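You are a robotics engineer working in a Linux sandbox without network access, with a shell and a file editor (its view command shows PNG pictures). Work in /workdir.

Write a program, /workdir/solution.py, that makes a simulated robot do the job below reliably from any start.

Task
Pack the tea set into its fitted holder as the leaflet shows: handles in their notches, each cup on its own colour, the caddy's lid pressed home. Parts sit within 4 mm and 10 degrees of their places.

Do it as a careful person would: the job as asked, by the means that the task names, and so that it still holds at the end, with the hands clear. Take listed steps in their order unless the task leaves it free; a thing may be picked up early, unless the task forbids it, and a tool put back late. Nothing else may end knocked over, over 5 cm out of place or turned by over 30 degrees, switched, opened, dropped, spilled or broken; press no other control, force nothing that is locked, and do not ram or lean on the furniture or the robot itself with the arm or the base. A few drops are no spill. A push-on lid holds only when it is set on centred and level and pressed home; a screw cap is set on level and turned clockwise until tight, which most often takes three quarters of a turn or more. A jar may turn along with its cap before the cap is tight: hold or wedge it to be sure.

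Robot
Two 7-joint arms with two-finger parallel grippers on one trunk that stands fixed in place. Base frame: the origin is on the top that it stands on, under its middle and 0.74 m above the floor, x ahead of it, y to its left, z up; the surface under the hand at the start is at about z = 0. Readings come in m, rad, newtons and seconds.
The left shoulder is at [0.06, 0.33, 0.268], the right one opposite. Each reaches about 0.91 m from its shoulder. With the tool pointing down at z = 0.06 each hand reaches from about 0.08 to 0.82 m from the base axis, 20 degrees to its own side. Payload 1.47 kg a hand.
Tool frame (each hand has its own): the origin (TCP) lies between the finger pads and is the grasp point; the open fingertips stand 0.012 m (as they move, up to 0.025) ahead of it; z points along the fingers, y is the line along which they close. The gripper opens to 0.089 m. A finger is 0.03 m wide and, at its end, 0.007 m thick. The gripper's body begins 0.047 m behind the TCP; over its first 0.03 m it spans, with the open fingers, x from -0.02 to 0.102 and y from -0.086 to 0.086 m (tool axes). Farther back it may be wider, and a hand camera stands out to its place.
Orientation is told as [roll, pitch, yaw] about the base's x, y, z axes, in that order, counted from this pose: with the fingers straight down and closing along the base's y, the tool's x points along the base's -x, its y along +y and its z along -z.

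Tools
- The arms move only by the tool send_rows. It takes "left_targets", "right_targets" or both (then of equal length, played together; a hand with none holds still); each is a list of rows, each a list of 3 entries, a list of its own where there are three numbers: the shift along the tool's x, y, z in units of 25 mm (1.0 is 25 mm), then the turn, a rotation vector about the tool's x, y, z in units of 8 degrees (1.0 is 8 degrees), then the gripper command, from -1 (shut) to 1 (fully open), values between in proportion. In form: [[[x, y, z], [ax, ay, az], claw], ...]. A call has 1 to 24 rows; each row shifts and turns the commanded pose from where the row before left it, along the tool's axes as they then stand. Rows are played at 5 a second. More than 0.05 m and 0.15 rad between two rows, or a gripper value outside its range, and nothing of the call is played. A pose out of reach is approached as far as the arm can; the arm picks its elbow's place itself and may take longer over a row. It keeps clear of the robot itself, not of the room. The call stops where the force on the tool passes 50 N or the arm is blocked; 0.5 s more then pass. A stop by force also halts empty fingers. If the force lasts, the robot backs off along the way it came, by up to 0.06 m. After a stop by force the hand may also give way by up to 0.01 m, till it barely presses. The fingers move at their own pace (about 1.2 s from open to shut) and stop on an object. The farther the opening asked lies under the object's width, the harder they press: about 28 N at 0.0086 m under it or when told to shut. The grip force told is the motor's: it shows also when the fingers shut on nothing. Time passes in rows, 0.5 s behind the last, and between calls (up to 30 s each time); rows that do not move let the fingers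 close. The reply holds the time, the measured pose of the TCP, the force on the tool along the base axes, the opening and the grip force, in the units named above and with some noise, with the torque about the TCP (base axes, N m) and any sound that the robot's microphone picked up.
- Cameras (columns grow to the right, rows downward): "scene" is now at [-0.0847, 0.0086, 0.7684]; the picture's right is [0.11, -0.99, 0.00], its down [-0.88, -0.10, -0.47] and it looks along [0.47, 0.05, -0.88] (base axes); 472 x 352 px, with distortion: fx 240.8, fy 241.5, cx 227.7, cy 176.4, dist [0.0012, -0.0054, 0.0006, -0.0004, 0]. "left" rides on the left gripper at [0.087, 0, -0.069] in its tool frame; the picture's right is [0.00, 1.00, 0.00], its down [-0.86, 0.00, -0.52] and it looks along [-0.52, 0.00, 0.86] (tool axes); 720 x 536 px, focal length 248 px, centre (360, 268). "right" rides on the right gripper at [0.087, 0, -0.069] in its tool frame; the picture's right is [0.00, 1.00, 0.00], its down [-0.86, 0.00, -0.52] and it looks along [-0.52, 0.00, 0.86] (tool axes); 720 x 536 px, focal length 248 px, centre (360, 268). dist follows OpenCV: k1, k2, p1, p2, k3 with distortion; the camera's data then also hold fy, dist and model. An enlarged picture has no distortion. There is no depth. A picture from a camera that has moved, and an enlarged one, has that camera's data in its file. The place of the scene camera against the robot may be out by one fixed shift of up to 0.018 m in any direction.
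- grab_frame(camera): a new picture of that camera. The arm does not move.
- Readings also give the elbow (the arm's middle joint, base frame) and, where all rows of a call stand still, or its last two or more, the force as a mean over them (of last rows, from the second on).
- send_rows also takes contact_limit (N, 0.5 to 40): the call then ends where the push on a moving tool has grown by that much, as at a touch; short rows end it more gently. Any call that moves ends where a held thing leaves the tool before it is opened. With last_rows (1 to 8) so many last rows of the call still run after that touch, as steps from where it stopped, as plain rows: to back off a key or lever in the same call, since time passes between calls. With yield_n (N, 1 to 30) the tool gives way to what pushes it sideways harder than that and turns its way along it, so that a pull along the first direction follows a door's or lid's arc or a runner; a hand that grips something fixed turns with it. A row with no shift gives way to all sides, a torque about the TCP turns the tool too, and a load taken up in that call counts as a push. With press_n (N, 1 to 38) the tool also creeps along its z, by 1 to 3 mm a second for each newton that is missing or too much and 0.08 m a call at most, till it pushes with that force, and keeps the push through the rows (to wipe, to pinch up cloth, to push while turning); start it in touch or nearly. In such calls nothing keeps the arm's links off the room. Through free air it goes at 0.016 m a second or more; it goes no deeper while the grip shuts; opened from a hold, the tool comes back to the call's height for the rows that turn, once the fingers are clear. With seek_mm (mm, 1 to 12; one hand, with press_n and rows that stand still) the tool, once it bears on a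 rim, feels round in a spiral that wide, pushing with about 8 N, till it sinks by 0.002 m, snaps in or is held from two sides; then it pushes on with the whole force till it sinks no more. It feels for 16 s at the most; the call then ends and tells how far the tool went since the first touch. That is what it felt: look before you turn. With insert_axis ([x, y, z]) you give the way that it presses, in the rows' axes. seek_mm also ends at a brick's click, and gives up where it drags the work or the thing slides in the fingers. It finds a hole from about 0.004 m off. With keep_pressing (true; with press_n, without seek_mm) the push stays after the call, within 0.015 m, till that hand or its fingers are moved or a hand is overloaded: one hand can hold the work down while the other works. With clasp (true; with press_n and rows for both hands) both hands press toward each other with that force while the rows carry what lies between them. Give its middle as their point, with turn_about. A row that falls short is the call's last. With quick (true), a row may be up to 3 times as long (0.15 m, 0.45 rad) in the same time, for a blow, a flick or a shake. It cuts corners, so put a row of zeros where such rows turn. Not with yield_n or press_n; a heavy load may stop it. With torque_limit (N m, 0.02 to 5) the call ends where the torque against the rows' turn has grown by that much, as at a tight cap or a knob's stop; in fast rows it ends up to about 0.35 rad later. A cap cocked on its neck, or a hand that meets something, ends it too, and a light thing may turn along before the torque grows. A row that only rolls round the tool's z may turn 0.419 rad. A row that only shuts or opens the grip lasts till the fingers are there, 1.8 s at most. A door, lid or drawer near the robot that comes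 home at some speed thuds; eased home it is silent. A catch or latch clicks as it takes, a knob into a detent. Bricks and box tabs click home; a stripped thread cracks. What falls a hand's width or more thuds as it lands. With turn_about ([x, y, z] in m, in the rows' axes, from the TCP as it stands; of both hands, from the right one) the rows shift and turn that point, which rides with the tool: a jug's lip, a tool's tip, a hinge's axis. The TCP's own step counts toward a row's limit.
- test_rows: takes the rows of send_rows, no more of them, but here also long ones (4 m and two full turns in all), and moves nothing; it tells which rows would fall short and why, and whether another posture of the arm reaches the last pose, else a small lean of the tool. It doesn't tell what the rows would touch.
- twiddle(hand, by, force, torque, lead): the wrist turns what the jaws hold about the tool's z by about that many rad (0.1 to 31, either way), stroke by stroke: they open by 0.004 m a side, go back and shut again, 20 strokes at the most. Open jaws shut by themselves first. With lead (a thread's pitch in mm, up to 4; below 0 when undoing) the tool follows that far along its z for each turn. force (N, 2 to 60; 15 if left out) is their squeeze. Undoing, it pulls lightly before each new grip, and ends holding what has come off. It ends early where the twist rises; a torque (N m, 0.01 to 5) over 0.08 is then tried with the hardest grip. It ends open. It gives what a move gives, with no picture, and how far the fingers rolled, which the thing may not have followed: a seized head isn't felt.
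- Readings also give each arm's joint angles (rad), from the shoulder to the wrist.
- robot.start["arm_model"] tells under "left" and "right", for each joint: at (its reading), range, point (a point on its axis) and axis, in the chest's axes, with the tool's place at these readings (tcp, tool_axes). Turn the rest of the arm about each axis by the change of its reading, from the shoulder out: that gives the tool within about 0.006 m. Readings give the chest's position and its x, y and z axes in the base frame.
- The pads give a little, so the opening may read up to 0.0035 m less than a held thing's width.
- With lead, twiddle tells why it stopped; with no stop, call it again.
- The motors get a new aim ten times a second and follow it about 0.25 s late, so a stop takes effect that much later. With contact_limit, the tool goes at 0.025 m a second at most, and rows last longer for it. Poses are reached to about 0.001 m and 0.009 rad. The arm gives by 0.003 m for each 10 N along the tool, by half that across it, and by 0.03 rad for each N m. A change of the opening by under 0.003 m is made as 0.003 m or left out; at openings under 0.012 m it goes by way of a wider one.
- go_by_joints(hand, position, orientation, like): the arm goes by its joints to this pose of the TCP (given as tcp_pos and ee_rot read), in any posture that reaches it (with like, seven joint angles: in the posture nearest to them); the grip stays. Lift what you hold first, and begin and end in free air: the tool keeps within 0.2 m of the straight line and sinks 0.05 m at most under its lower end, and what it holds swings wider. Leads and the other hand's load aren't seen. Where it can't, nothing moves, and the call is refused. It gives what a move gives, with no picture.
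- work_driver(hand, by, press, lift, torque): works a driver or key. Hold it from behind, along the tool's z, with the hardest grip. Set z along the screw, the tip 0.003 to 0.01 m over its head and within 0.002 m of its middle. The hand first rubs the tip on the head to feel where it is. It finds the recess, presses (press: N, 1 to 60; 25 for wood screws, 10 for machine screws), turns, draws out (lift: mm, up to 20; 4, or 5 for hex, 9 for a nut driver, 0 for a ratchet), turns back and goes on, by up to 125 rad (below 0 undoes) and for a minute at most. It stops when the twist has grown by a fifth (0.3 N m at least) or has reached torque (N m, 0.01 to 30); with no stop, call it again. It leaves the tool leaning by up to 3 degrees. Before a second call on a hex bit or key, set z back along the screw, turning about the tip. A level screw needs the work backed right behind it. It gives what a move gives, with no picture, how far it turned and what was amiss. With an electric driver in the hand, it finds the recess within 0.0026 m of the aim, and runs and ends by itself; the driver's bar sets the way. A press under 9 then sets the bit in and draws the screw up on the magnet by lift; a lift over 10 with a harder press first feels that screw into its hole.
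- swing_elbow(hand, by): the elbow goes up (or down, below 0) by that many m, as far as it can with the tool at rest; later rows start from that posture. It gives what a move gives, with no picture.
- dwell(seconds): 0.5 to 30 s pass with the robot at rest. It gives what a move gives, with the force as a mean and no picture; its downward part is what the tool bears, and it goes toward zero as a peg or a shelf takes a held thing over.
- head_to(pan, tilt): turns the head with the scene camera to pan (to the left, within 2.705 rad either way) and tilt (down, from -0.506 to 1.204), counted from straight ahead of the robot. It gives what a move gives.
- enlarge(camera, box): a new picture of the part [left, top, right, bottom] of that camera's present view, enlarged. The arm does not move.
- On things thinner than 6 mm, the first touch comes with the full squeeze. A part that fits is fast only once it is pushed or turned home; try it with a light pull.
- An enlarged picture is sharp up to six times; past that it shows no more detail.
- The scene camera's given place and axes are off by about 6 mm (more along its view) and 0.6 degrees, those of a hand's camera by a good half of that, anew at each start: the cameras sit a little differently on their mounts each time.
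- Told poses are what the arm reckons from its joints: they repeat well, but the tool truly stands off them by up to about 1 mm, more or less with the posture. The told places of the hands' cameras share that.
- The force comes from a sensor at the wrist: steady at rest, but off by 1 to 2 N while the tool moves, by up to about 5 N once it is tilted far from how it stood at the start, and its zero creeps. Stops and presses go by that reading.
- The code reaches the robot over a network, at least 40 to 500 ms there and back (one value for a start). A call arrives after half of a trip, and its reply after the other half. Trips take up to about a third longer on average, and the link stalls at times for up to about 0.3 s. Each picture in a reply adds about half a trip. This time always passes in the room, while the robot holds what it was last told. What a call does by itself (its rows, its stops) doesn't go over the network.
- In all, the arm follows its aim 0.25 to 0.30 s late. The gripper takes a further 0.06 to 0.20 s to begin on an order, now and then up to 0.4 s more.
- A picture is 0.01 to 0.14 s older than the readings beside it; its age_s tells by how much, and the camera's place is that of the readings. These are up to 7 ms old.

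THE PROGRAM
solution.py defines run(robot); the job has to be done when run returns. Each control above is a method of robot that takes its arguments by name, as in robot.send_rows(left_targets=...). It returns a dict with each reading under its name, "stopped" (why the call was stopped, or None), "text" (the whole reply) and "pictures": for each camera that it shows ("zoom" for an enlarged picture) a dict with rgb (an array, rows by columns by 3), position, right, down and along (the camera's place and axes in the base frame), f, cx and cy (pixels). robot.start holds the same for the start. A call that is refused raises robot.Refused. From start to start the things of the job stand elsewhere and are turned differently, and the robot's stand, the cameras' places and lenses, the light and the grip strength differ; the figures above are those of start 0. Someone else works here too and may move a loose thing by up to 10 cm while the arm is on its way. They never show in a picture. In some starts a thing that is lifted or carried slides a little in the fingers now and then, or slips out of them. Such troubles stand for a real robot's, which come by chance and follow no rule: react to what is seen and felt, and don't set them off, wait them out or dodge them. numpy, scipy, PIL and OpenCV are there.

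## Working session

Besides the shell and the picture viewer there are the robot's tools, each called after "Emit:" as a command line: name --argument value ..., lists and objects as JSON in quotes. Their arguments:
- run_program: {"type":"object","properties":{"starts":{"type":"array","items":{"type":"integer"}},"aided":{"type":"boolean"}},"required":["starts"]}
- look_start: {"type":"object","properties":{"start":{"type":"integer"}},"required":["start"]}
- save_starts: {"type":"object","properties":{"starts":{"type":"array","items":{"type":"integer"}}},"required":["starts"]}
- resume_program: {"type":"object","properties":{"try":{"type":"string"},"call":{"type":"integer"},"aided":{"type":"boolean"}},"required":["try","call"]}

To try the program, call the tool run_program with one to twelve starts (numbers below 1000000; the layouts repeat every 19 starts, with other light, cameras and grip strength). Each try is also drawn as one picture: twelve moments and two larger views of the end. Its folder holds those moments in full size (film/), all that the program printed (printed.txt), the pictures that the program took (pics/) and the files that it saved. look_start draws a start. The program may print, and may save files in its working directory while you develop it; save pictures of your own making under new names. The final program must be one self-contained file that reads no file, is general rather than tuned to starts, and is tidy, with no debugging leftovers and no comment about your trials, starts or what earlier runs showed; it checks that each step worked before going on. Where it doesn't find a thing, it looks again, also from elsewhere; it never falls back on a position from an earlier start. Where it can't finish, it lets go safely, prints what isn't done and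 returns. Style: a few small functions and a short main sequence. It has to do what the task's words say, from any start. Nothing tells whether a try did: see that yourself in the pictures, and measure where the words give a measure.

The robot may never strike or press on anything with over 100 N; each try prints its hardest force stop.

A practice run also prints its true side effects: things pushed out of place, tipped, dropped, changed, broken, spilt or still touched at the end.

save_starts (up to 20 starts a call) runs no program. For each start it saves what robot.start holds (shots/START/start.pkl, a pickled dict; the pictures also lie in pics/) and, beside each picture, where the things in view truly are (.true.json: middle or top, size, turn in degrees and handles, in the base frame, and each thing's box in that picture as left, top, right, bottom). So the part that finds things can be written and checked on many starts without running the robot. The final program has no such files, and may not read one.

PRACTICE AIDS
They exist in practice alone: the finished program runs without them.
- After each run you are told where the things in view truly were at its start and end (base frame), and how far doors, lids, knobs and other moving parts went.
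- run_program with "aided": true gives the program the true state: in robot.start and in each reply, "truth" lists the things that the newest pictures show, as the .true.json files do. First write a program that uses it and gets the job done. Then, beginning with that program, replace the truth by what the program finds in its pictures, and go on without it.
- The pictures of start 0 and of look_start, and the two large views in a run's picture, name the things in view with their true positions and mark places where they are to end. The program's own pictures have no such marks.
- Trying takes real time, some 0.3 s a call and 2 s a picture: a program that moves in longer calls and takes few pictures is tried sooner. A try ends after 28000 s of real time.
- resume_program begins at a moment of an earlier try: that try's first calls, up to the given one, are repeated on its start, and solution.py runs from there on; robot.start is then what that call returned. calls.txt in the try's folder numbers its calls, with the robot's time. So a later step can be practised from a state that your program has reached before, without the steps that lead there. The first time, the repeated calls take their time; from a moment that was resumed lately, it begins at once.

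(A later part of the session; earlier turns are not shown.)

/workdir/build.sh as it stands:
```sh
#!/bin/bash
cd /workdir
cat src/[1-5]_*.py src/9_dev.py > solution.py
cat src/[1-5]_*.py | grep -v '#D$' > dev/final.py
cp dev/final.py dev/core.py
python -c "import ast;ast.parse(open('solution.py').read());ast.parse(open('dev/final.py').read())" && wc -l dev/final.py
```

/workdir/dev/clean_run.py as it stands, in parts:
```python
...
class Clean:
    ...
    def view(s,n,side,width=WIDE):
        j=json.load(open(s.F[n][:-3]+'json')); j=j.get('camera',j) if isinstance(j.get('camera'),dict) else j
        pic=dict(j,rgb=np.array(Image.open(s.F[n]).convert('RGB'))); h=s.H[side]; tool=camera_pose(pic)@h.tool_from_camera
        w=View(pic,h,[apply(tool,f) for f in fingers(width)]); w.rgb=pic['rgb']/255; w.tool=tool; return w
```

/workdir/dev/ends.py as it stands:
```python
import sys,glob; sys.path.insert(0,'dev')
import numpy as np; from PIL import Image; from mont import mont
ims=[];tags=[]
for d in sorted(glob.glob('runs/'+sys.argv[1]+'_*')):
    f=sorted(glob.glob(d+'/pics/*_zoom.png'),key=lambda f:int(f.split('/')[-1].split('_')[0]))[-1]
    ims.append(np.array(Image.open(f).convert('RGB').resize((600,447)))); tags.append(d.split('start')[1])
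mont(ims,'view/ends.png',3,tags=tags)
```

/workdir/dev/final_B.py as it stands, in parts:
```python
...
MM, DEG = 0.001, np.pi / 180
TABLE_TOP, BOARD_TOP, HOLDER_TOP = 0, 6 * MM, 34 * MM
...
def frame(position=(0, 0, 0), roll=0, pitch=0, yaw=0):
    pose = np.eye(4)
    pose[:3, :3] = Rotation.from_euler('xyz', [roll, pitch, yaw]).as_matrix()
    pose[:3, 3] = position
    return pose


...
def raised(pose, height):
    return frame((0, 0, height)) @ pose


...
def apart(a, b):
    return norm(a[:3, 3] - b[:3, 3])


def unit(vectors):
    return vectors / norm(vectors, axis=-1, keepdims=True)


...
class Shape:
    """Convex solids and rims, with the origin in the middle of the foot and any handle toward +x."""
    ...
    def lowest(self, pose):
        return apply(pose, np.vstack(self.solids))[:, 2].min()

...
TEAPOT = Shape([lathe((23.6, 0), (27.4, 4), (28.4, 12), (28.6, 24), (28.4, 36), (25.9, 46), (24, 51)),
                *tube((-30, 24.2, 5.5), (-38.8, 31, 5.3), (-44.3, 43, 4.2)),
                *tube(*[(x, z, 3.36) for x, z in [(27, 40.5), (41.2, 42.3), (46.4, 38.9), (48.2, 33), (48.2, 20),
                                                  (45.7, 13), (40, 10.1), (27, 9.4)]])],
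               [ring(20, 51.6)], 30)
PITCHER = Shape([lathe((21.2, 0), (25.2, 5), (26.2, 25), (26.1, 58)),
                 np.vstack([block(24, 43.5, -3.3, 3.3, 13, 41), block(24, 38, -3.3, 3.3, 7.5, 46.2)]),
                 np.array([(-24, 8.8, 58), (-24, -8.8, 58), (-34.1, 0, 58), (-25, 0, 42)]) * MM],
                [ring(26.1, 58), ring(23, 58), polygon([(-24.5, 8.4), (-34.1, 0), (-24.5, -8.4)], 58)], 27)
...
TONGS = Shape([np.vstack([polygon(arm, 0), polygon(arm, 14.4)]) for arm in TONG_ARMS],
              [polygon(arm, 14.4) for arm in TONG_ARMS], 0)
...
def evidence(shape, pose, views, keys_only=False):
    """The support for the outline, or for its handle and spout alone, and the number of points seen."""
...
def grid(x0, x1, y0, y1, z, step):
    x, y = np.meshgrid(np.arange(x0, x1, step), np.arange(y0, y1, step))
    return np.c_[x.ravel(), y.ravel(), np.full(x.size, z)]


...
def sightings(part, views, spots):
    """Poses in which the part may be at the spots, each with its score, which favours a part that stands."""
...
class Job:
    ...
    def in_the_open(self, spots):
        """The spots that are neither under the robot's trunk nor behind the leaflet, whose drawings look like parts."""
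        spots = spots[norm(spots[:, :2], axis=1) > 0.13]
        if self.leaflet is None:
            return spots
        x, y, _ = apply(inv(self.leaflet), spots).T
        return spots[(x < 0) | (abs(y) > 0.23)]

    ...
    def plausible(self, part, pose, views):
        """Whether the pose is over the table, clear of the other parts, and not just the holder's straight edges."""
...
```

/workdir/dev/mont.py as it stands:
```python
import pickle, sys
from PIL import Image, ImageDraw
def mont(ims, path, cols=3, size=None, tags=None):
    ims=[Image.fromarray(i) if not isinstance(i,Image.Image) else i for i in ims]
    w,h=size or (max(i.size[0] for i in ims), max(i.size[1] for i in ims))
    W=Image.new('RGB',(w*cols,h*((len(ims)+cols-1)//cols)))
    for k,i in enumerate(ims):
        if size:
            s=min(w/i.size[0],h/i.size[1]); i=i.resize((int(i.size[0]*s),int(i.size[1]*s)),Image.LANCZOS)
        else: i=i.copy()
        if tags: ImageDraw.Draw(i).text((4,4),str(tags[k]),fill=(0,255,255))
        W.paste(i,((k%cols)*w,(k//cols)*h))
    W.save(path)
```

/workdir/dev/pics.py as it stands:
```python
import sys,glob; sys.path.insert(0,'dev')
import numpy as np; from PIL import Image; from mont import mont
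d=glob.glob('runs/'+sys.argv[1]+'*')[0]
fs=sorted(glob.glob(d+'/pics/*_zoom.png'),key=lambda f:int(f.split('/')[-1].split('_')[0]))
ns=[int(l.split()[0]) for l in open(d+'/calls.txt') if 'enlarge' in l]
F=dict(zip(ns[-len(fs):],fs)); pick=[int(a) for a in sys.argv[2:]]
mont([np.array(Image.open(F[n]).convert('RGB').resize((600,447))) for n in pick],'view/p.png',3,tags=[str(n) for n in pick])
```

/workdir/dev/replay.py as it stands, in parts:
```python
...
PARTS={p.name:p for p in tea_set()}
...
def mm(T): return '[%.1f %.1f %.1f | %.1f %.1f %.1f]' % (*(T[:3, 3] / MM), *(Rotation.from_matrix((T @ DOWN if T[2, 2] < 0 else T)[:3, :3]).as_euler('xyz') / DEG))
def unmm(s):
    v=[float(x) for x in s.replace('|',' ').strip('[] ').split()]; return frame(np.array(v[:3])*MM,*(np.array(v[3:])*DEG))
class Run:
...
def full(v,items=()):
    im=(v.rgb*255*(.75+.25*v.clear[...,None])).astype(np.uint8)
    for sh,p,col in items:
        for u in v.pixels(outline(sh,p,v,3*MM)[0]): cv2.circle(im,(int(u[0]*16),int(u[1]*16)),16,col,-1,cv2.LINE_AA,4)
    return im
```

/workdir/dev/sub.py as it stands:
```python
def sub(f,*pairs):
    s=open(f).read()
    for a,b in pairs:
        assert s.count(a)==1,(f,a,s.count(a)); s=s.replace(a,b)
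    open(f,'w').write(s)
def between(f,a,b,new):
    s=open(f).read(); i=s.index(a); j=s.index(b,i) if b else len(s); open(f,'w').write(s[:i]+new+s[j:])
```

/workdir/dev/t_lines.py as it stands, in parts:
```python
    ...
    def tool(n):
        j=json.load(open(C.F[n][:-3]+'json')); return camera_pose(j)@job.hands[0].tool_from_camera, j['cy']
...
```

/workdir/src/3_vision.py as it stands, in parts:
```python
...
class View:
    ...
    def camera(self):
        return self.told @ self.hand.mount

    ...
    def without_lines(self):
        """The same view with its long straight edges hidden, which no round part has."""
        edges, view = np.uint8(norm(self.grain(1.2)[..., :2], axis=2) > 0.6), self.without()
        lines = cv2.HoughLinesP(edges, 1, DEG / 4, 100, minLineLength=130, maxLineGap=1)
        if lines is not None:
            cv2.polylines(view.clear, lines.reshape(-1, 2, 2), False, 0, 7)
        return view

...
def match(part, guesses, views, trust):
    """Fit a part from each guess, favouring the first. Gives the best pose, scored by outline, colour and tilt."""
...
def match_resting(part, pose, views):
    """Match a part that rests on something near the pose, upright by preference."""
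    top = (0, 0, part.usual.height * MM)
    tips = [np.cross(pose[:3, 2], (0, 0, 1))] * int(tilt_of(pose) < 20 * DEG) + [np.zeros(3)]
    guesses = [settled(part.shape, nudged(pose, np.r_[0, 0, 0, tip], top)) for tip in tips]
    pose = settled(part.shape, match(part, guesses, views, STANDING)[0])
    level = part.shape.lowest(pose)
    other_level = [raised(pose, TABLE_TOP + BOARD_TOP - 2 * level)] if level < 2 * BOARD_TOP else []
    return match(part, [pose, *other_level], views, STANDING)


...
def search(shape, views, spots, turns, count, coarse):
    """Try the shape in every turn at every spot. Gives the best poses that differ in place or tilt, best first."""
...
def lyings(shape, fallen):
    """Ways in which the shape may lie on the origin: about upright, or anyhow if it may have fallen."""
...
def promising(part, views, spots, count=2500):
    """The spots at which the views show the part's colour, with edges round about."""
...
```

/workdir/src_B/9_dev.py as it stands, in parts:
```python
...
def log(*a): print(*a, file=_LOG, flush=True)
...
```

```bash
cd /workdir && python - <<'E'
import sys; sys.path.insert(0,'dev')
from sub import *
between('src/3_vision.py','    if part.attempts > 1 and part.shape is not TONGS:','    found = [match_resting(','''    shape = part.shape
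    body = Shape(shape.solids[:1], shape.rims) if shape in (TEAPOT, PITCHER) else shape
    coarse = 1.5 if shape is TONGS else 1
    poses = search(body, views, promising(part, views, spots), lyings(body, fallen=False), 4, coarse)
    if part.attempts > 1:
        plain = views if shape is TONGS else [view.without_lines() for view in views]
        poses += search(body, plain, promising(part, plain, spots), lyings(body, fallen=True), 8, coarse)
''')
E
./build.sh; cp dev/final_B.py solution.py; (python dev/t_lines.py a 029_start1013 029_start1015 030_start1019 037_start1025 037_start1026 > /tmp/la.txt 2>&1 & python dev/t_lines.py b 035_start1022 035_start1024 037_start1029 030_start1017 > /tmp/lb.txt 2>&1; wait; cat /tmp/la.txt /tmp/lb.txt)
```

```text
1174 dev/final.py
1013 189 caddy lid | [ 521. -304.   10.] tilt   9 0.73/0.30 | [ 521. -304.   10.] tilt   9 0.73/0.30
1013 252 caddy lid | [ 430. -446.    8.] tilt   3 0.75/0.37 | [ 430. -446.    8.] tilt   3 0.75/0.33
1015 251 green cup | [ 418. -438.   18.] tilt   1 0.65/0.38 | [ 418. -438.   18.] tilt   1 0.65/0.32
1019 64 teapot | [352. 323.  32.] tilt   1 0.52/0.03 | [352. 323.  32.] tilt   1 0.52/0.03
1025 103 infuser | [560. 222.  32.] tilt  97 0.32/0.30 | [560. 222.  32.] tilt  97 0.32/0.30
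1025 151 infuser | [507. 206.  23.] tilt 164 0.34/0.33 | [507. 206.  23.] tilt 164 0.34/0.32
1025 176 infuser | [438. 441. 117.] tilt   3 0.01/0.00 | [418. 432.  21.] tilt  78 0.35/0.01
1025 186 infuser | [438. 441. 117.] tilt   3 0.01/0.00 | [418. 432.  21.] tilt  78 0.34/0.01
1025 234 infuser | [431. 379.  31.] tilt 117 0.28/0.01 | [418. 432.  21.] tilt  79 0.35/0.01
1025 259 infuser | [438. 439.  18.] tilt   1 0.64/0.33 | [438. 439.  18.] tilt   1 0.64/0.33
1026 127 sieve | [282. 390.  15.] tilt   1 0.68/0.34 | [282. 390.  15.] tilt   1 0.68/0.34
1022 122 infuser | [426. 231.  24.] tilt   0 0.68/0.33 | [426. 231.  24.] tilt   0 0.68/0.32
1022 189 teapot lid | [544. 319.  14.] tilt 134 0.44/0.33 | [544. 319.  14.] tilt 134 0.44/0.33
1022 241 teapot lid | [544. 319.  13.] tilt 134 0.44/0.19 | [544. 319.  13.] tilt 134 0.44/0.16
1022 269 teapot lid | [270. 447.  14.] tilt   0 0.47/0.00 | [270. 447.  14.] tilt   0 0.47/0.00
1024 162 caddy | [ 424. -216.   34.] tilt   1 0.70/0.30 | [ 424. -216.   34.] tilt   1 0.70/0.30
1029 155 pitcher | [276. 321.  35.] tilt   0 0.74/0.36 | [276. 321.  35.] tilt   0 0.74/0.36
1017 122 sieve | [132. 266.   9.] tilt   2 0.58/0.34 | [137. 267.  15.] tilt   2 0.47/0.31
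1017 290 sieve | [132. 266.   9.] tilt   2 0.52/0.39 | [132. 266.   9.] tilt   2 0.52/0.39
1017 328 sieve | [132. 266.   9.] tilt   2 0.52/0.38 | [132. 266.   9.] tilt   2 0.52/0.38
1017 466 sieve | [132. 266.   9.] tilt   2 0.54/0.40 | [132. 266.   9.] tilt   2 0.54/0.40
1017 638 sieve | [132. 266.   9.] tilt   2 0.53/0.40 | [132. 266.   9.] tilt   2 0.53/0.40
1017 724 sieve | [132. 266.   9.] tilt   2 0.55/0.40 | [132. 266.   9.] tilt   2 0.55/0.40
1017 808 sieve | [132. 266.   9.] tilt   2 0.53/0.39 | [132. 266.   9.] tilt   2 0.53/0.39
```

View /workdir/view/linesa.png

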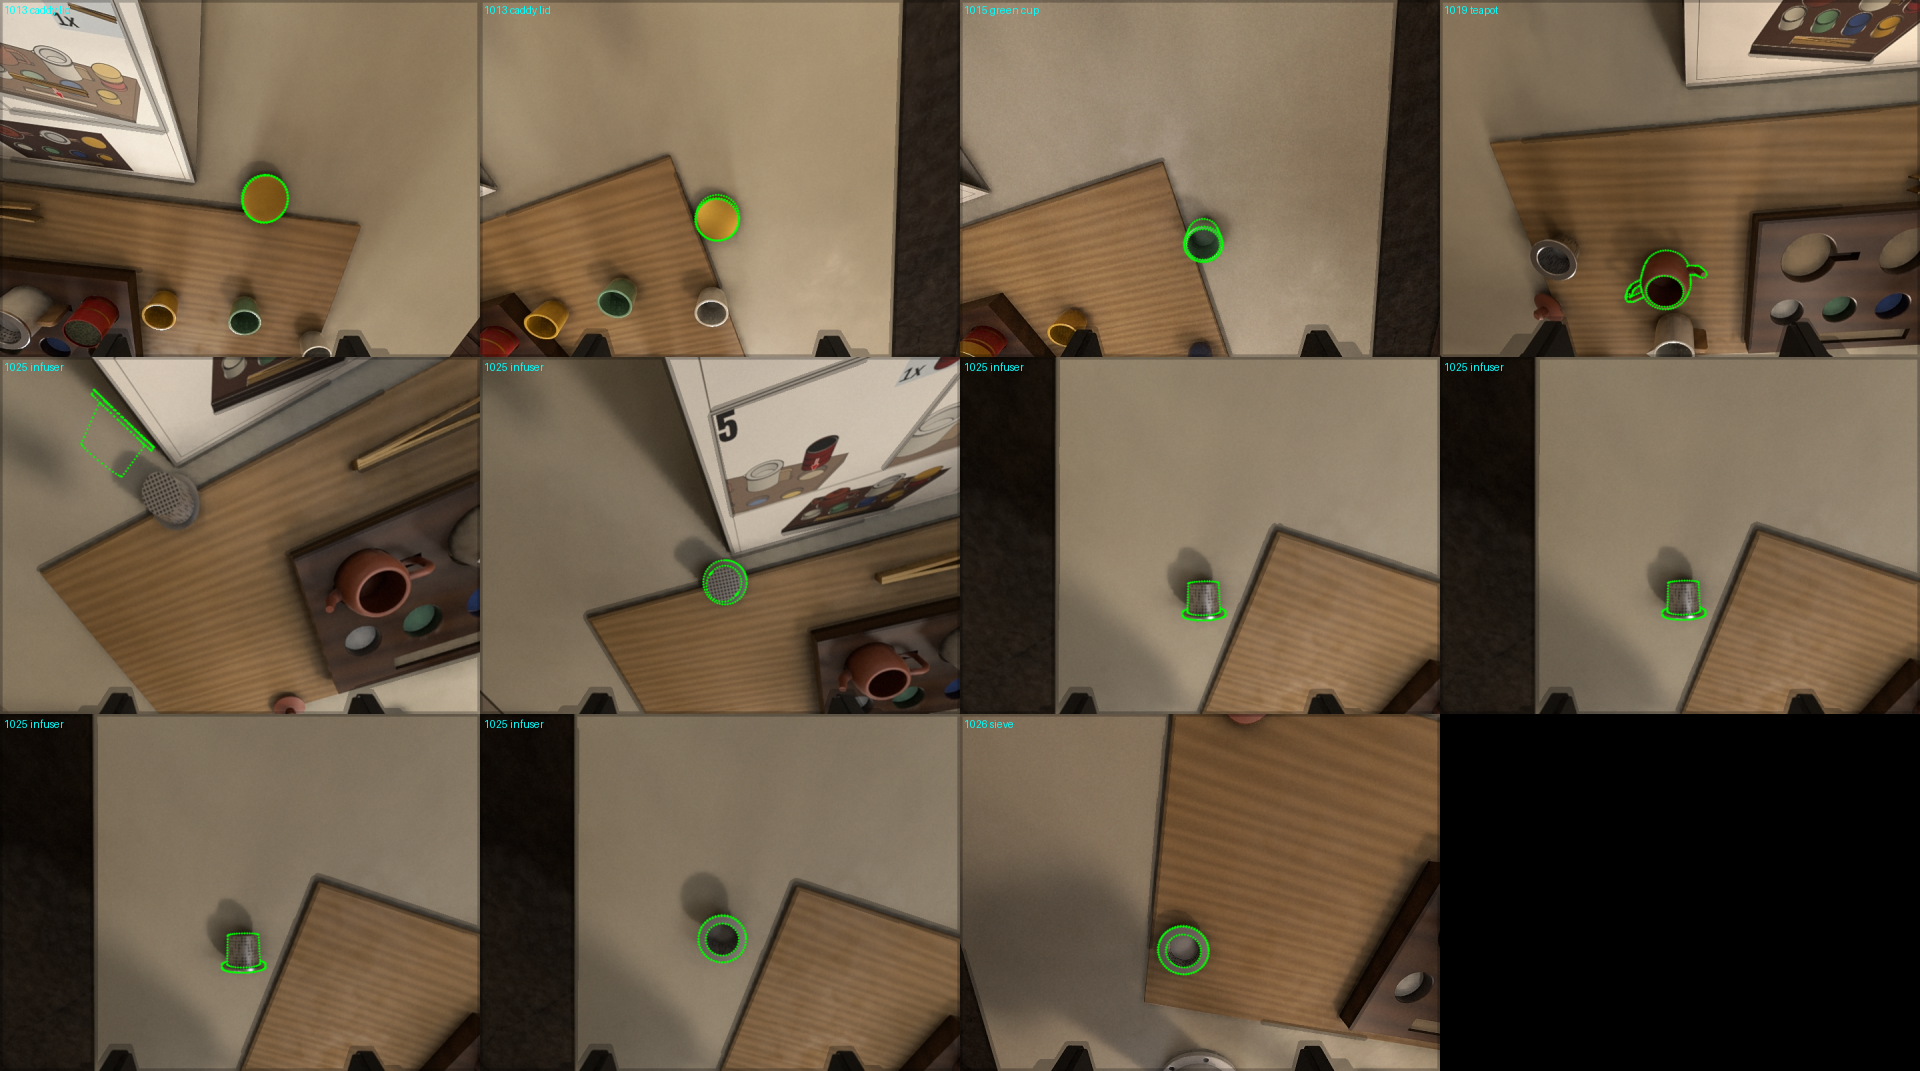

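```bash
cd /workdir && python - <<'E'
import sys; sys.path.insert(0,'dev')
from sub import *
between('src/3_vision.py','''    shape = part.shape
    body =''','    found = [match_resting(','''    if part.attempts > 1 and part.shape is not TONGS:
        views = [view.without_lines() for view in views]
    shape, spots = part.shape, promising(part, views, spots)
    body = Shape(shape.solids[:1], shape.rims) if shape in (TEAPOT, PITCHER) else shape
    coarse = 1.5 if shape is TONGS else 1
    poses = search(body, views, spots, lyings(body, fallen=False), 4, coarse)
    if part.attempts > 1:
        poses += search(body, views, spots, lyings(body, fallen=True), 8, coarse)
''')
sub('src/3_vision.py',('''    level = part.shape.lowest(pose)
    other_level = [raised(pose, TABLE_TOP + BOARD_TOP - 2 * level)] if level < 2 * BOARD_TOP else []
''','''    level, sight = part.shape.lowest(pose), sum(unit(view.camera[:3, 3] - pose[:3, 3]) for view in views)
    ways = np.array([(0, 0, 1), sight / sight[2]]) * (TABLE_TOP + BOARD_TOP - 2 * level)
    other_level = [frame(way) @ pose for way in ways] if level < 2 * BOARD_TOP else []
'''))
E
./build.sh; cp dev/final_B.py solution.py
cat > dev/t_close.py <<'E'
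"""Replay the close looks of logged runs with the present code; print those that differ from the log."""
import sys,re; sys.path.insert(0,'dev')
from replay import *
n=0
for run in sys.argv[1:]:
    R=Run(run); found={}; pic=None
    for l in open(R.d+'/log.txt'):
        if l.startswith('   pic'): pic=int(l.split()[1])
        m=re.match(r'(found|close) (.*?) (\[.*?\])',l)
        if not m: continue
        if m[1]=='found': found[m[2]]=unmm(m[3]); continue
        part=PARTS[m[2]]; p,sc=match_resting(part,found[m[2]],[R.view(pic)]); n+=1
        if apart(p,unmm(m[3]))>.0007: print(run,m[2],'log',m[3],l.split()[-1],'now',mm(p),'%.2f'%sc)
print(n,'close looks')
E
(python dev/t_lines.py a 029_start1013 029_start1015 030_start1019 037_start1025 037_start1026 > /tmp/la.txt 2>&1 & python dev/t_lines.py b 035_start1022 035_start1024 037_start1029 030_start1017 > /tmp/lb.txt 2>&1; wait; cat /tmp/la.txt /tmp/lb.txt); python dev/t_close.py 031_start1016 031_start1017 035_start102{0,1,2,3,4}
```

```text
1176 dev/final.py
1013 189 caddy lid | [ 521. -304.   10.] tilt   9 0.73/0.30 | [ 521. -304.   10.] tilt   9 0.73/0.30
1013 252 caddy lid | [ 430. -446.    8.] tilt   3 0.75/0.37 | [ 430. -446.    9.] tilt   3 0.74/0.33
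1015 251 green cup | [ 418. -438.   18.] tilt   1 0.65/0.38 | [ 418. -438.   18.] tilt   1 0.65/0.36
1019 64 teapot | [352. 323.  32.] tilt   1 0.52/0.03 | [352. 323.  32.] tilt   1 0.52/0.03
1025 103 infuser | [560. 222.  32.] tilt  97 0.32/0.30 | [508. 206.  23.] tilt 164 0.30/0.20
1025 151 infuser | [507. 206.  23.] tilt 164 0.34/0.33 | [507. 206.  23.] tilt 165 0.34/0.32
1025 176 infuser | [438. 441. 117.] tilt   3 0.01/0.00 | [418. 432.  21.] tilt  78 0.35/0.01
1025 186 infuser | [438. 441. 117.] tilt   3 0.01/0.00 | [418. 432.  21.] tilt  78 0.34/0.01
1025 234 infuser | [431. 379.  31.] tilt 117 0.28/0.01 | [418. 432.  21.] tilt  79 0.35/0.01
1025 259 infuser | [438. 439.  18.] tilt   1 0.64/0.33 | [438. 439.  18.] tilt   1 0.64/0.33
1026 127 sieve | [282. 390.  15.] tilt   1 0.68/0.34 | [282. 390.  15.] tilt   1 0.68/0.34
1022 122 infuser | [426. 231.  24.] tilt   0 0.68/0.33 | [426. 231.  24.] tilt   0 0.68/0.37
1022 189 teapot lid | [544. 319.  14.] tilt 134 0.44/0.33 | [544. 319.  14.] tilt 134 0.44/0.33
1022 241 teapot lid | [544. 319.  13.] tilt 134 0.44/0.19 | [544. 319.  13.] tilt 134 0.44/0.16
1022 269 teapot lid | [270. 447.  14.] tilt   0 0.47/0.00 | [270. 447.  14.] tilt   0 0.47/0.00
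1024 162 caddy | [ 424. -216.   34.] tilt   1 0.70/0.30 | [ 424. -216.   34.] tilt   1 0.70/0.30
1029 155 pitcher | [276. 321.  35.] tilt   0 0.74/0.36 | [276. 321.  35.] tilt   0 0.74/0.36
1017 122 sieve | [132. 266.   9.] tilt   2 0.58/0.34 | [137. 267.  15.] tilt   2 0.47/0.31
1017 290 sieve | [132. 266.   9.] tilt   2 0.52/0.39 | [132. 266.   9.] tilt   2 0.52/0.39
1017 328 sieve | [132. 266.   9.] tilt   2 0.52/0.38 | [132. 266.   9.] tilt   2 0.52/0.38
1017 466 sieve | [132. 266.   9.] tilt   2 0.54/0.40 | [132. 266.   9.] tilt   2 0.54/0.40
1017 638 sieve | [132. 266.   9.] tilt   2 0.53/0.40 | [132. 266.   9.] tilt   2 0.53/0.40
1017 724 sieve | [132. 266.   9.] tilt   2 0.55/0.40 | [132. 266.   9.] tilt   2 0.55/0.40
1017 808 sieve | [132. 266.   9.] tilt   2 0.53/0.39 | [132. 266.   9.] tilt   2 0.53/0.39
035_start1022 teapot lid log [534.1 318.5 23.2 | 0.2 -45.9 -0.0] 0.38 now [537.1 318.4 23.2 | 0.1 -46.2 -0.0] 0.21
035_start1023 tongs log [464.0 79.9 7.0 | -0.3 -0.6 -90.4] 0.75 now [464.0 81.2 6.1 | -0.3 -0.9 -90.3] 0.75
89 close looks
```

```bash
cd /workdir && md5sum solution.py dev/final_B.py && cat > dev/t_sv.py <<'E'
from clean_run import *
from mont import mont
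C=Clean('030_start1017'); job=C.job; part=C.P['sieve']; part.attempts=2
v0=[C.view(n,'left') for n in (122,124,126)]; vs=[v.without_lines() for v in v0]; x,y=vs[1].tool[:2,3]
spots=job.in_the_open(grid(x-.15,x+.15,y-.15,y+.15,3*MM,2.5*MM))
for p,sc in sorted(sightings(part,v0,spots),key=lambda f:-f[1])[:4]: print(mm(p),'%.2f'%sc,job.plausible(part,p,v0))
true=frame((.1315,.2658,0)); wrong=frame((.137,.267,.006))
for w in (v0,vs):
    for p in (true,wrong):
        q,sc=match_resting(part,p,w); print(mm(p),'->',mm(q),'%.2f'%sc,[np.round(evidence(part.shape,q,[v])) for v in w])
mont([full(v,[(part.shape,true,(0,255,0)),(part.shape,wrong,(255,0,0))]) for v in vs],'view/p.png',3)
E
python dev/t_sv.py
```

```text
d502ee7c81cd12c7ad7f9db8e9116006  solution.py
d502ee7c81cd12c7ad7f9db8e9116006  dev/final_B.py
[137.4 267.2 7.1 | 1.6 -1.7 0.3] 0.47 True
[137.4 267.2 7.1 | 1.6 -1.7 0.3] 0.47 True
[146.4 274.3 29.7 | 30.2 22.4 94.7] 0.34 True
[136.3 261.8 23.1 | -26.5 11.4 -168.3] 0.34 False
[131.5 265.8 0.0 | 0.0 0.0 0.0] -> [131.6 266.4 0.4 | 0.9 1.2 0.0] 0.58 [array([123., 237.]), array([159., 243.]), array([143., 237.])]
[137.0 267.0 6.0 | 0.0 0.0 0.0] -> [131.7 266.3 0.4 | 0.9 1.1 0.0] 0.58 [array([122., 237.]), array([159., 243.]), array([143., 237.])]
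[131.5 265.8 0.0 | 0.0 0.0 0.0] -> [131.6 266.4 0.4 | 0.9 1.2 0.0] 0.58 [array([123., 237.]), array([159., 243.]), array([143., 237.])]
[137.0 267.0 6.0 | 0.0 0.0 0.0] -> [131.7 266.3 0.4 | 0.9 1.1 0.0] 0.58 [array([122., 237.]), array([159., 243.]), array([143., 237.])]
```

View /workdir/view/p.png

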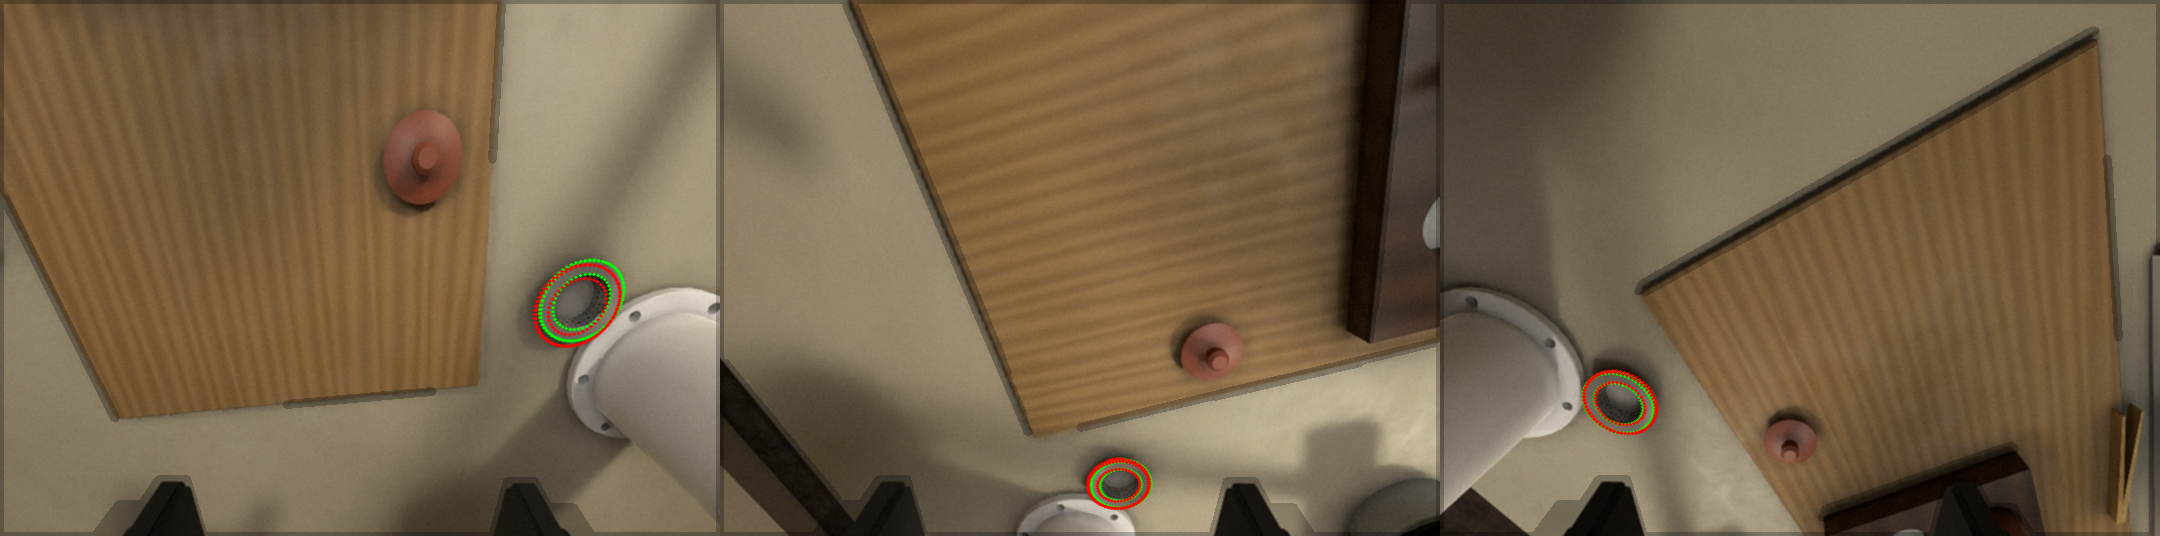

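```bash
cd /workdir && python - <<'E'
import sys; sys.path.insert(0,'dev')
from sub import *
sub('src/3_vision.py',('''    level, sight = part.shape.lowest(pose), sum(unit(view.camera[:3, 3] - pose[:3, 3]) for view in views)
    ways = np.array([(0, 0, 1), sight / sight[2]]) * (TABLE_TOP + BOARD_TOP - 2 * level)
    other_level = [frame(way) @ pose for way in ways] if level < 2 * BOARD_TOP else []
''','''    level = part.shape.lowest(pose)
    other_level = [raised(pose, TABLE_TOP + BOARD_TOP - 2 * level)] if level < 2 * BOARD_TOP else []
'''))
E
./build.sh; cp dev/final_B.py solution.py; python dev/t_sv.py; diff dev/final_B.py dev/final.py; awk 'length>120' dev/final.py
```

```text
1175 dev/final.py
[137.4 267.2 7.1 | 1.6 -1.7 0.3] 0.47 True
[137.4 267.2 7.1 | 1.6 -1.7 0.3] 0.47 True
[146.4 274.3 29.7 | 30.2 22.4 94.7] 0.34 True
[136.3 261.8 23.1 | -26.5 11.4 -168.3] 0.34 False
[131.5 265.8 0.0 | 0.0 0.0 0.0] -> [131.6 266.4 0.4 | 0.9 1.2 0.0] 0.58 [array([123., 237.]), array([159., 243.]), array([143., 237.])]
[137.0 267.0 6.0 | 0.0 0.0 0.0] -> [131.7 266.3 0.4 | 0.9 1.1 0.0] 0.58 [array([122., 237.]), array([159., 243.]), array([143., 237.])]
[131.5 265.8 0.0 | 0.0 0.0 0.0] -> [131.6 266.4 0.4 | 0.9 1.2 0.0] 0.58 [array([123., 237.]), array([159., 243.]), array([143., 237.])]
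[137.0 267.0 6.0 | 0.0 0.0 0.0] -> [131.7 266.3 0.4 | 0.9 1.1 0.0] 0.58 [array([122., 237.]), array([159., 243.]), array([143., 237.])]
265a266,273
>     def without_lines(self):
>         """The same view with its long straight edges hidden, which no round part has."""
>         edges, view = np.uint8(norm(self.grain(1.2)[..., :2], axis=2) > 0.6), self.without()
>         lines = cv2.HoughLinesP(edges, 1, DEG / 4, 100, minLineLength=130, maxLineGap=1)
>         if lines is not None:
>             cv2.polylines(view.clear, lines.reshape(-1, 2, 2), False, 0, 7)
>         return view
> 
510a519,520
>     if part.attempts > 1 and part.shape is not TONGS:
>         views = [view.without_lines() for view in views]
727c737
< ATTEMPTS = 8            # for each part
---
> ATTEMPTS = 11           # for each part
900c910,911
<         """Whether the pose is over the table, clear of the other parts, and not just the holder's straight edges."""
---
>         """Whether the pose is over the table, in two views, clear of other parts, and not just the holder's edges."""
>         middle = apply(pose, part.shape.middle)
906c917,918
<                 and all(norm(place - apply(pose, part.shape.middle)) > 0.025 for place in taken))
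---
>                 and sum(view.sees(middle[None])[0] for view in views) > 1
>                 and all(norm(place - middle) > 0.025 for place in taken))
```

```bash
cd /workdir && ./build.sh && cp dev/final.py dev/final_C.py && cp dev/final.py solution.py && cp -r src src_C && md5sum solution.py
```

```text
1175 dev/final.py
81ac641ece77c6d80bfb36d58031e431  solution.py
```

Emit:
run_program --starts '[1030,1031,1032,1033,1034]'

```text
start 1030: the program ran to its end; ended at 722 s after 324 calls; force stops 0; side effects: none; picture: runs/038_start1030/film.png
truly, at the start (base frame, m): clay teapot middle [0.425, 0.101, 0.032], turned 110.0 degrees; deep infuser middle [0.454, 0.204, 0.024], turned -96.0 degrees; clay teapot lid middle [0.351, 0.257, 0.02], turned -166.0 degrees; white pitcher middle [0.248, 0.107, 0.035], turned -80.0 degrees; shallow sieve middle [0.269, 0.237, 0.015], turned 4.0 degrees; small white cup middle [0.494, -0.439, 0.024], turned -59.0 degrees; small green cup middle [0.338, -0.391, 0.024], turned 177.0 degrees; small blue cup middle [0.182, -0.468, 0.021], turned 49.0 degrees; small yellow cup middle [0.35, -0.33, 0.024], turned -90.0 degrees; red tea caddy middle [0.469, -0.245, 0.034], turned 175.0 degrees; bamboo tongs middle [0.465, -0.12, 0.014], turned -90.0 degrees; gold caddy lid middle [0.328, -0.5, 0.014], turned -75.0 degrees; tea set leaflet middle [0.631, -0.137, 0.133], turned -90.0 degrees; tea board middle [0.35, -0.12, 0.003], turned -90.0 degrees; fitted tea holder middle [0.32, -0.12, 0.02], turned -90.0 degrees
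truly, at the end (base frame, m): clay teapot middle [0.369, -0.04, 0.046], turned -90.0 degrees; deep infuser middle [0.368, -0.038, 0.058], turned -109.0 degrees; clay teapot lid middle [0.368, -0.039, 0.082], turned -177.0 degrees; white pitcher middle [0.368, -0.147, 0.049], turned -90.0 degrees; shallow sieve middle [0.369, -0.142, 0.073], turned -24.0 degrees; small white cup middle [0.294, -0.024, 0.038], turned -28.0 degrees; small green cup middle [0.294, -0.088, 0.038], turned -18.0 degrees; small blue cup middle [0.294, -0.151, 0.038], turned -131.0 degrees; small yellow cup middle [0.295, -0.217, 0.038], turned -165.0 degrees; red tea caddy middle [0.369, -0.223, 0.048], turned -108.0 degrees; bamboo tongs middle [0.247, -0.12, 0.036], turned -90.0 degrees; gold caddy lid middle [0.369, -0.223, 0.072], turned 15.0 degrees
teapot lid: the grip missed it
The tea set is packed.

start 1031: the program ran to its end; ended at 1016 s after 426 calls; force stops 0; side effects: none; picture: runs/038_start1031/film.png
truly, at the start (base frame, m): clay teapot middle [0.425, 0.201, 0.032], turned 110.0 degrees; deep infuser middle [0.408, 0.361, 0.024], turned 162.0 degrees; clay teapot lid middle [0.516, 0.231, 0.017], turned 76.0 degrees; white pitcher middle [0.181, 0.38, 0.033], turned 101.0 degrees; shallow sieve middle [0.175, 0.235, 0.009], turned 34.0 degrees; small white cup middle [0.363, -0.293, 0.024], turned -14.0 degrees; small green cup middle [0.385, -0.413, 0.024], turned -103.0 degrees; small blue cup middle [0.225, -0.297, 0.024], turned -32.0 degrees; small yellow cup middle [0.369, -0.201, 0.024], turned -70.0 degrees; red tea caddy middle [0.445, -0.23, 0.034], turned -90.0 degrees; bamboo tongs middle [0.463, -0.038, 0.014], turned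 -82.0 degrees; gold caddy lid middle [0.508, -0.375, 0.013], turned -151.0 degrees; fitted tea holder middle [0.32, -0.02, 0.02], turned -90.0 degrees; tea board middle [0.35, -0.02, 0.003], turned -90.0 degrees; tea set leaflet middle [0.623, -0.09, 0.133], turned -90.0 degrees
truly, at the end (base frame, m): clay teapot middle [0.368, 0.062, 0.046], turned -90.0 degrees; deep infuser middle [0.368, 0.061, 0.058], turned 57.0 degrees; clay teapot lid middle [0.367, 0.061, 0.082], turned 31.0 degrees; white pitcher middle [0.369, -0.047, 0.049], turned -90.0 degrees; shallow sieve middle [0.367, -0.041, 0.073], turned 17.0 degrees; small white cup middle [0.294, 0.076, 0.038], turned -15.0 degrees; small green cup middle [0.293, 0.012, 0.038], turned 31.0 degrees; small blue cup middle [0.294, -0.052, 0.038], turned 73.0 degrees; small yellow cup middle [0.294, -0.116, 0.038], turned 170.0 degrees; red tea caddy middle [0.369, -0.122, 0.048], turned -31.0 degrees; bamboo tongs middle [0.247, -0.02, 0.036], turned -90.0 degrees; gold caddy lid middle [0.369, -0.122, 0.072], turned -93.0 degrees
pitcher: it is not where it was
pitcher: it is not where it was
tongs: it has swung in the hand
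The tea set is packed.

start 1032: the program ran to its end; ended at 649 s after 314 calls; force stops 0; side effects: none; picture: runs/038_start1032/film.png
truly, at the start (base frame, m): clay teapot middle [0.425, 0.201, 0.032], turned 110.0 degrees; deep infuser middle [0.405, 0.389, 0.021], turned 120.0 degrees; clay teapot lid middle [0.181, 0.197, 0.017], turned -168.0 degrees; white pitcher middle [0.313, 0.282, 0.035], turned -145.0 degrees; shallow sieve middle [0.183, 0.293, 0.012], turned 151.0 degrees; small white cup middle [0.331, -0.407, 0.024], turned 24.0 degrees; small green cup middle [0.378, -0.302, 0.024], turned -167.0 degrees; small blue cup middle [0.218, -0.291, 0.024], turned -137.0 degrees; small yellow cup middle [0.374, -0.197, 0.024], turned -162.0 degrees; red tea caddy middle [0.459, -0.239, 0.034], turned -77.0 degrees; bamboo tongs middle [0.478, 0.001, 0.014], turned -90.0 degrees; gold caddy lid middle [0.517, -0.325, 0.012], turned -24.0 degrees; tea set leaflet middle [0.625, -0.02, 0.133], turned -90.0 degrees; fitted tea holder middle [0.32, -0.02, 0.02], turned -90.0 degrees; tea board middle [0.35, -0.02, 0.003], turned -90.0 degrees
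truly, at the end (base frame, m): clay teapot middle [0.368, 0.061, 0.046], turned -90.0 degrees; deep infuser middle [0.369, 0.061, 0.058], turned -28.0 degrees; clay teapot lid middle [0.368, 0.061, 0.082], turned -168.0 degrees; white pitcher middle [0.369, -0.047, 0.049], turned -90.0 degrees; shallow sieve middle [0.369, -0.043, 0.073], turned 110.0 degrees; small white cup middle [0.295, 0.076, 0.038], turned 24.0 degrees; small green cup middle [0.295, 0.012, 0.038], turned -91.0 degrees; small blue cup middle [0.295, -0.052, 0.038], turned -45.0 degrees; small yellow cup middle [0.295, -0.117, 0.038], turned 63.0 degrees; red tea caddy middle [0.369, -0.123, 0.048], turned -45.0 degrees; bamboo tongs middle [0.248, -0.02, 0.036], turned -90.0 degrees; gold caddy lid middle [0.369, -0.123, 0.072], turned 40.0 degrees
The tea set is packed.

start 1033: the program ran to its end; ended at 626 s after 304 calls; force stops 0; side effects: none; picture: runs/038_start1033/film.png
truly, at the start (base frame, m): clay teapot middle [0.476, 0.299, 0.032], turned 95.0 degrees; deep infuser middle [0.358, 0.467, 0.024], turned 134.0 degrees; clay teapot lid middle [0.201, 0.27, 0.02], turned -12.0 degrees; white pitcher middle [0.463, 0.463, 0.035], turned -87.0 degrees; shallow sieve middle [0.186, 0.468, 0.013], turned -33.0 degrees; small white cup middle [0.348, -0.195, 0.024], turned 104.0 degrees; small green cup middle [0.179, -0.102, 0.021], turned 89.0 degrees; small blue cup middle [0.181, -0.207, 0.021], turned -77.0 degrees; small yellow cup middle [0.491, -0.035, 0.024], turned -73.0 degrees; red tea caddy middle [0.484, 0.175, 0.034], turned 98.0 degrees; bamboo tongs middle [0.315, -0.133, 0.014], turned -8.0 degrees; gold caddy lid middle [0.425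, -0.256, 0.014], turned -172.0 degrees; tea set leaflet middle [0.625, 0.08, 0.133], turned -90.0 degrees; fitted tea holder middle [0.32, 0.08, 0.02], turned -90.0 degrees; tea board middle [0.35, 0.08, 0.003], turned -90.0 degrees
truly, at the end (base frame, m): clay teapot middle [0.368, 0.161, 0.046], turned -90.0 degrees; deep infuser middle [0.368, 0.162, 0.058], turned 86.0 degrees; clay teapot lid middle [0.369, 0.161, 0.082], turned 47.0 degrees; white pitcher middle [0.368, 0.054, 0.049], turned -90.0 degrees; shallow sieve middle [0.368, 0.058, 0.073], turned -132.0 degrees; small white cup middle [0.293, 0.177, 0.038], turned 90.0 degrees; small green cup middle [0.295, 0.112, 0.038], turned 179.0 degrees; small blue cup middle [0.294, 0.048, 0.038], turned -3.0 degrees; small yellow cup middle [0.295, -0.016, 0.038], turned 18.0 degrees; red tea caddy middle [0.368, -0.022, 0.048], turned 83.0 degrees; bamboo tongs middle [0.247, 0.081, 0.036], turned -90.0 degrees; gold caddy lid middle [0.368, -0.022, 0.072], turned -143.0 degrees
The tea set is packed.

start 1034: the program ran to its end; ended at 713 s after 313 calls; force stops 0; side effects: none; picture: runs/038_start1034/film.png
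truly, at the start (base frame, m): clay teapot middle [0.396, 0.181, 0.032], turned 180.0 degrees; deep infuser middle [0.325, 0.372, 0.024], turned -166.0 degrees; clay teapot lid middle [0.487, 0.342, 0.02], turned 91.0 degrees; white pitcher middle [0.308, 0.286, 0.035], turned -107.0 degrees; shallow sieve middle [0.18, 0.298, 0.012], turned 32.0 degrees; small white cup middle [0.48, -0.404, 0.024], turned 27.0 degrees; small green cup middle [0.452, -0.279, 0.024], turned 33.0 degrees; small blue cup middle [0.243, -0.382, 0.024], turned -114.0 degrees; small yellow cup middle [0.35, -0.23, 0.024], turned -90.0 degrees; red tea caddy middle [0.475, -0.144, 0.034], turned 3.0 degrees; bamboo tongs middle [0.465, -0.02, 0.014], turned -90.0 degrees; gold caddy lid middle [0.367, -0.338, 0.014], turned 50.0 degrees; tea set leaflet middle [0.625, -0.02, 0.133], turned -90.0 degrees; fitted tea holder middle [0.32, -0.02, 0.02], turned -90.0 degrees; tea board middle [0.35, -0.02, 0.003], turned -90.0 degrees
truly, at the end (base frame, m): clay teapot middle [0.368, 0.061, 0.046], turned -90.0 degrees; deep infuser middle [0.368, 0.061, 0.058], turned 151.0 degrees; clay teapot lid middle [0.369, 0.061, 0.082], turned 15.0 degrees; white pitcher middle [0.368, -0.048, 0.049], turned -90.0 degrees; shallow sieve middle [0.368, -0.043, 0.073], turned -14.0 degrees; small white cup middle [0.294, 0.076, 0.038], turned 27.0 degrees; small green cup middle [0.294, 0.011, 0.038], turned 108.0 degrees; small blue cup middle [0.294, -0.051, 0.038], turned -55.0 degrees; small yellow cup middle [0.295, -0.116, 0.038], turned 179.0 degrees; red tea caddy middle [0.369, -0.123, 0.048], turned 19.0 degrees; bamboo tongs middle [0.247, -0.019, 0.036], turned -90.0 degrees; gold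 caddy lid middle [0.369, -0.123, 0.072], turned 79.0 degrees
green cup: it is not where it was
The tea set is packed.
```

```bash
cd /workdir && python dev/ends.py 038; awk '$4=="enlarge"{printf "%s@%d ", $1, $2}' runs/038_start1031/calls.txt | cut -c1-520
```

```text
6@9 8@13 11@20 13@24 16@33 19@40 21@51 24@58 30@98 32@102 35@109 37@113 40@122 43@129 45@140 48@147 57@194 62@202 65@210 70@218 80@236 87@250 89@254 91@257 96@281 107@299 109@303 112@310 114@313 117@323 120@329 126@370 128@374 131@381 133@385 136@394 139@401 141@436 143@439 145@443 152@468 157@476 160@488 162@493 164@498 166@502 171@512 180@528 185@535 187@541 189@543 194@551 202@567 207@575 209@581 214@588 223@606 228@614 230@620 235@627 243@643 248@651 250@655 255@662 263@677 268@685 271@692 276@699 289@725 294@7
```

View /workdir/view/ends.png

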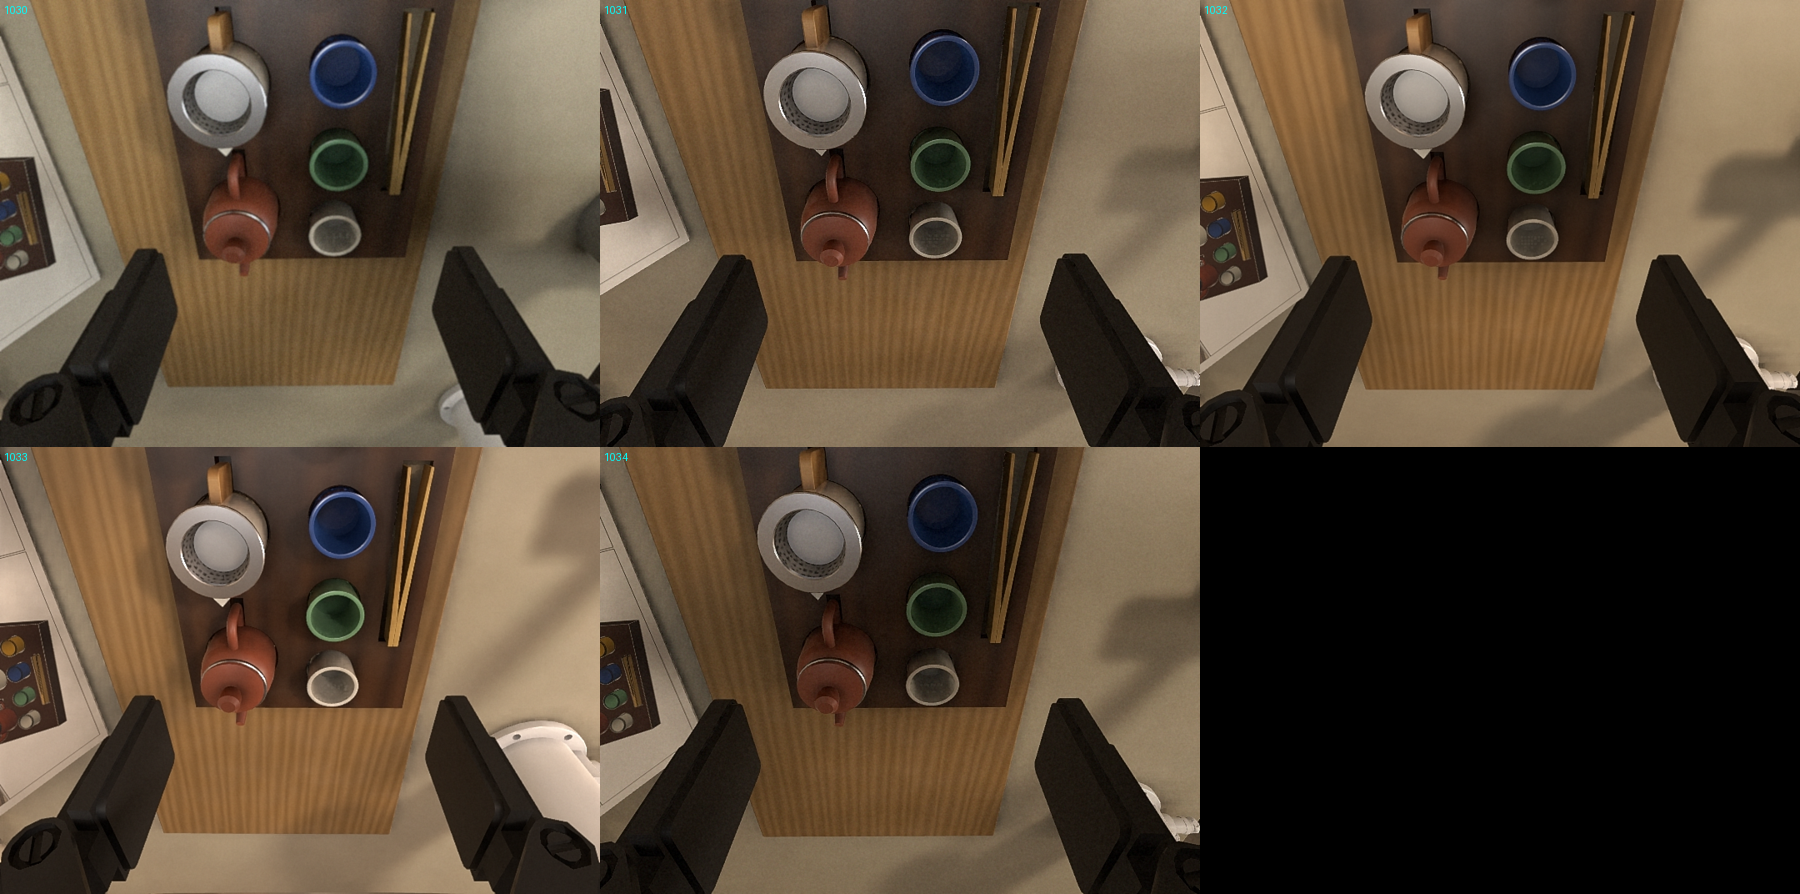

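```bash
cd /workdir && python dev/pics.py 038_start1031 30 80 87 89 91 96 143 152 157
```

```text
(no output)
```

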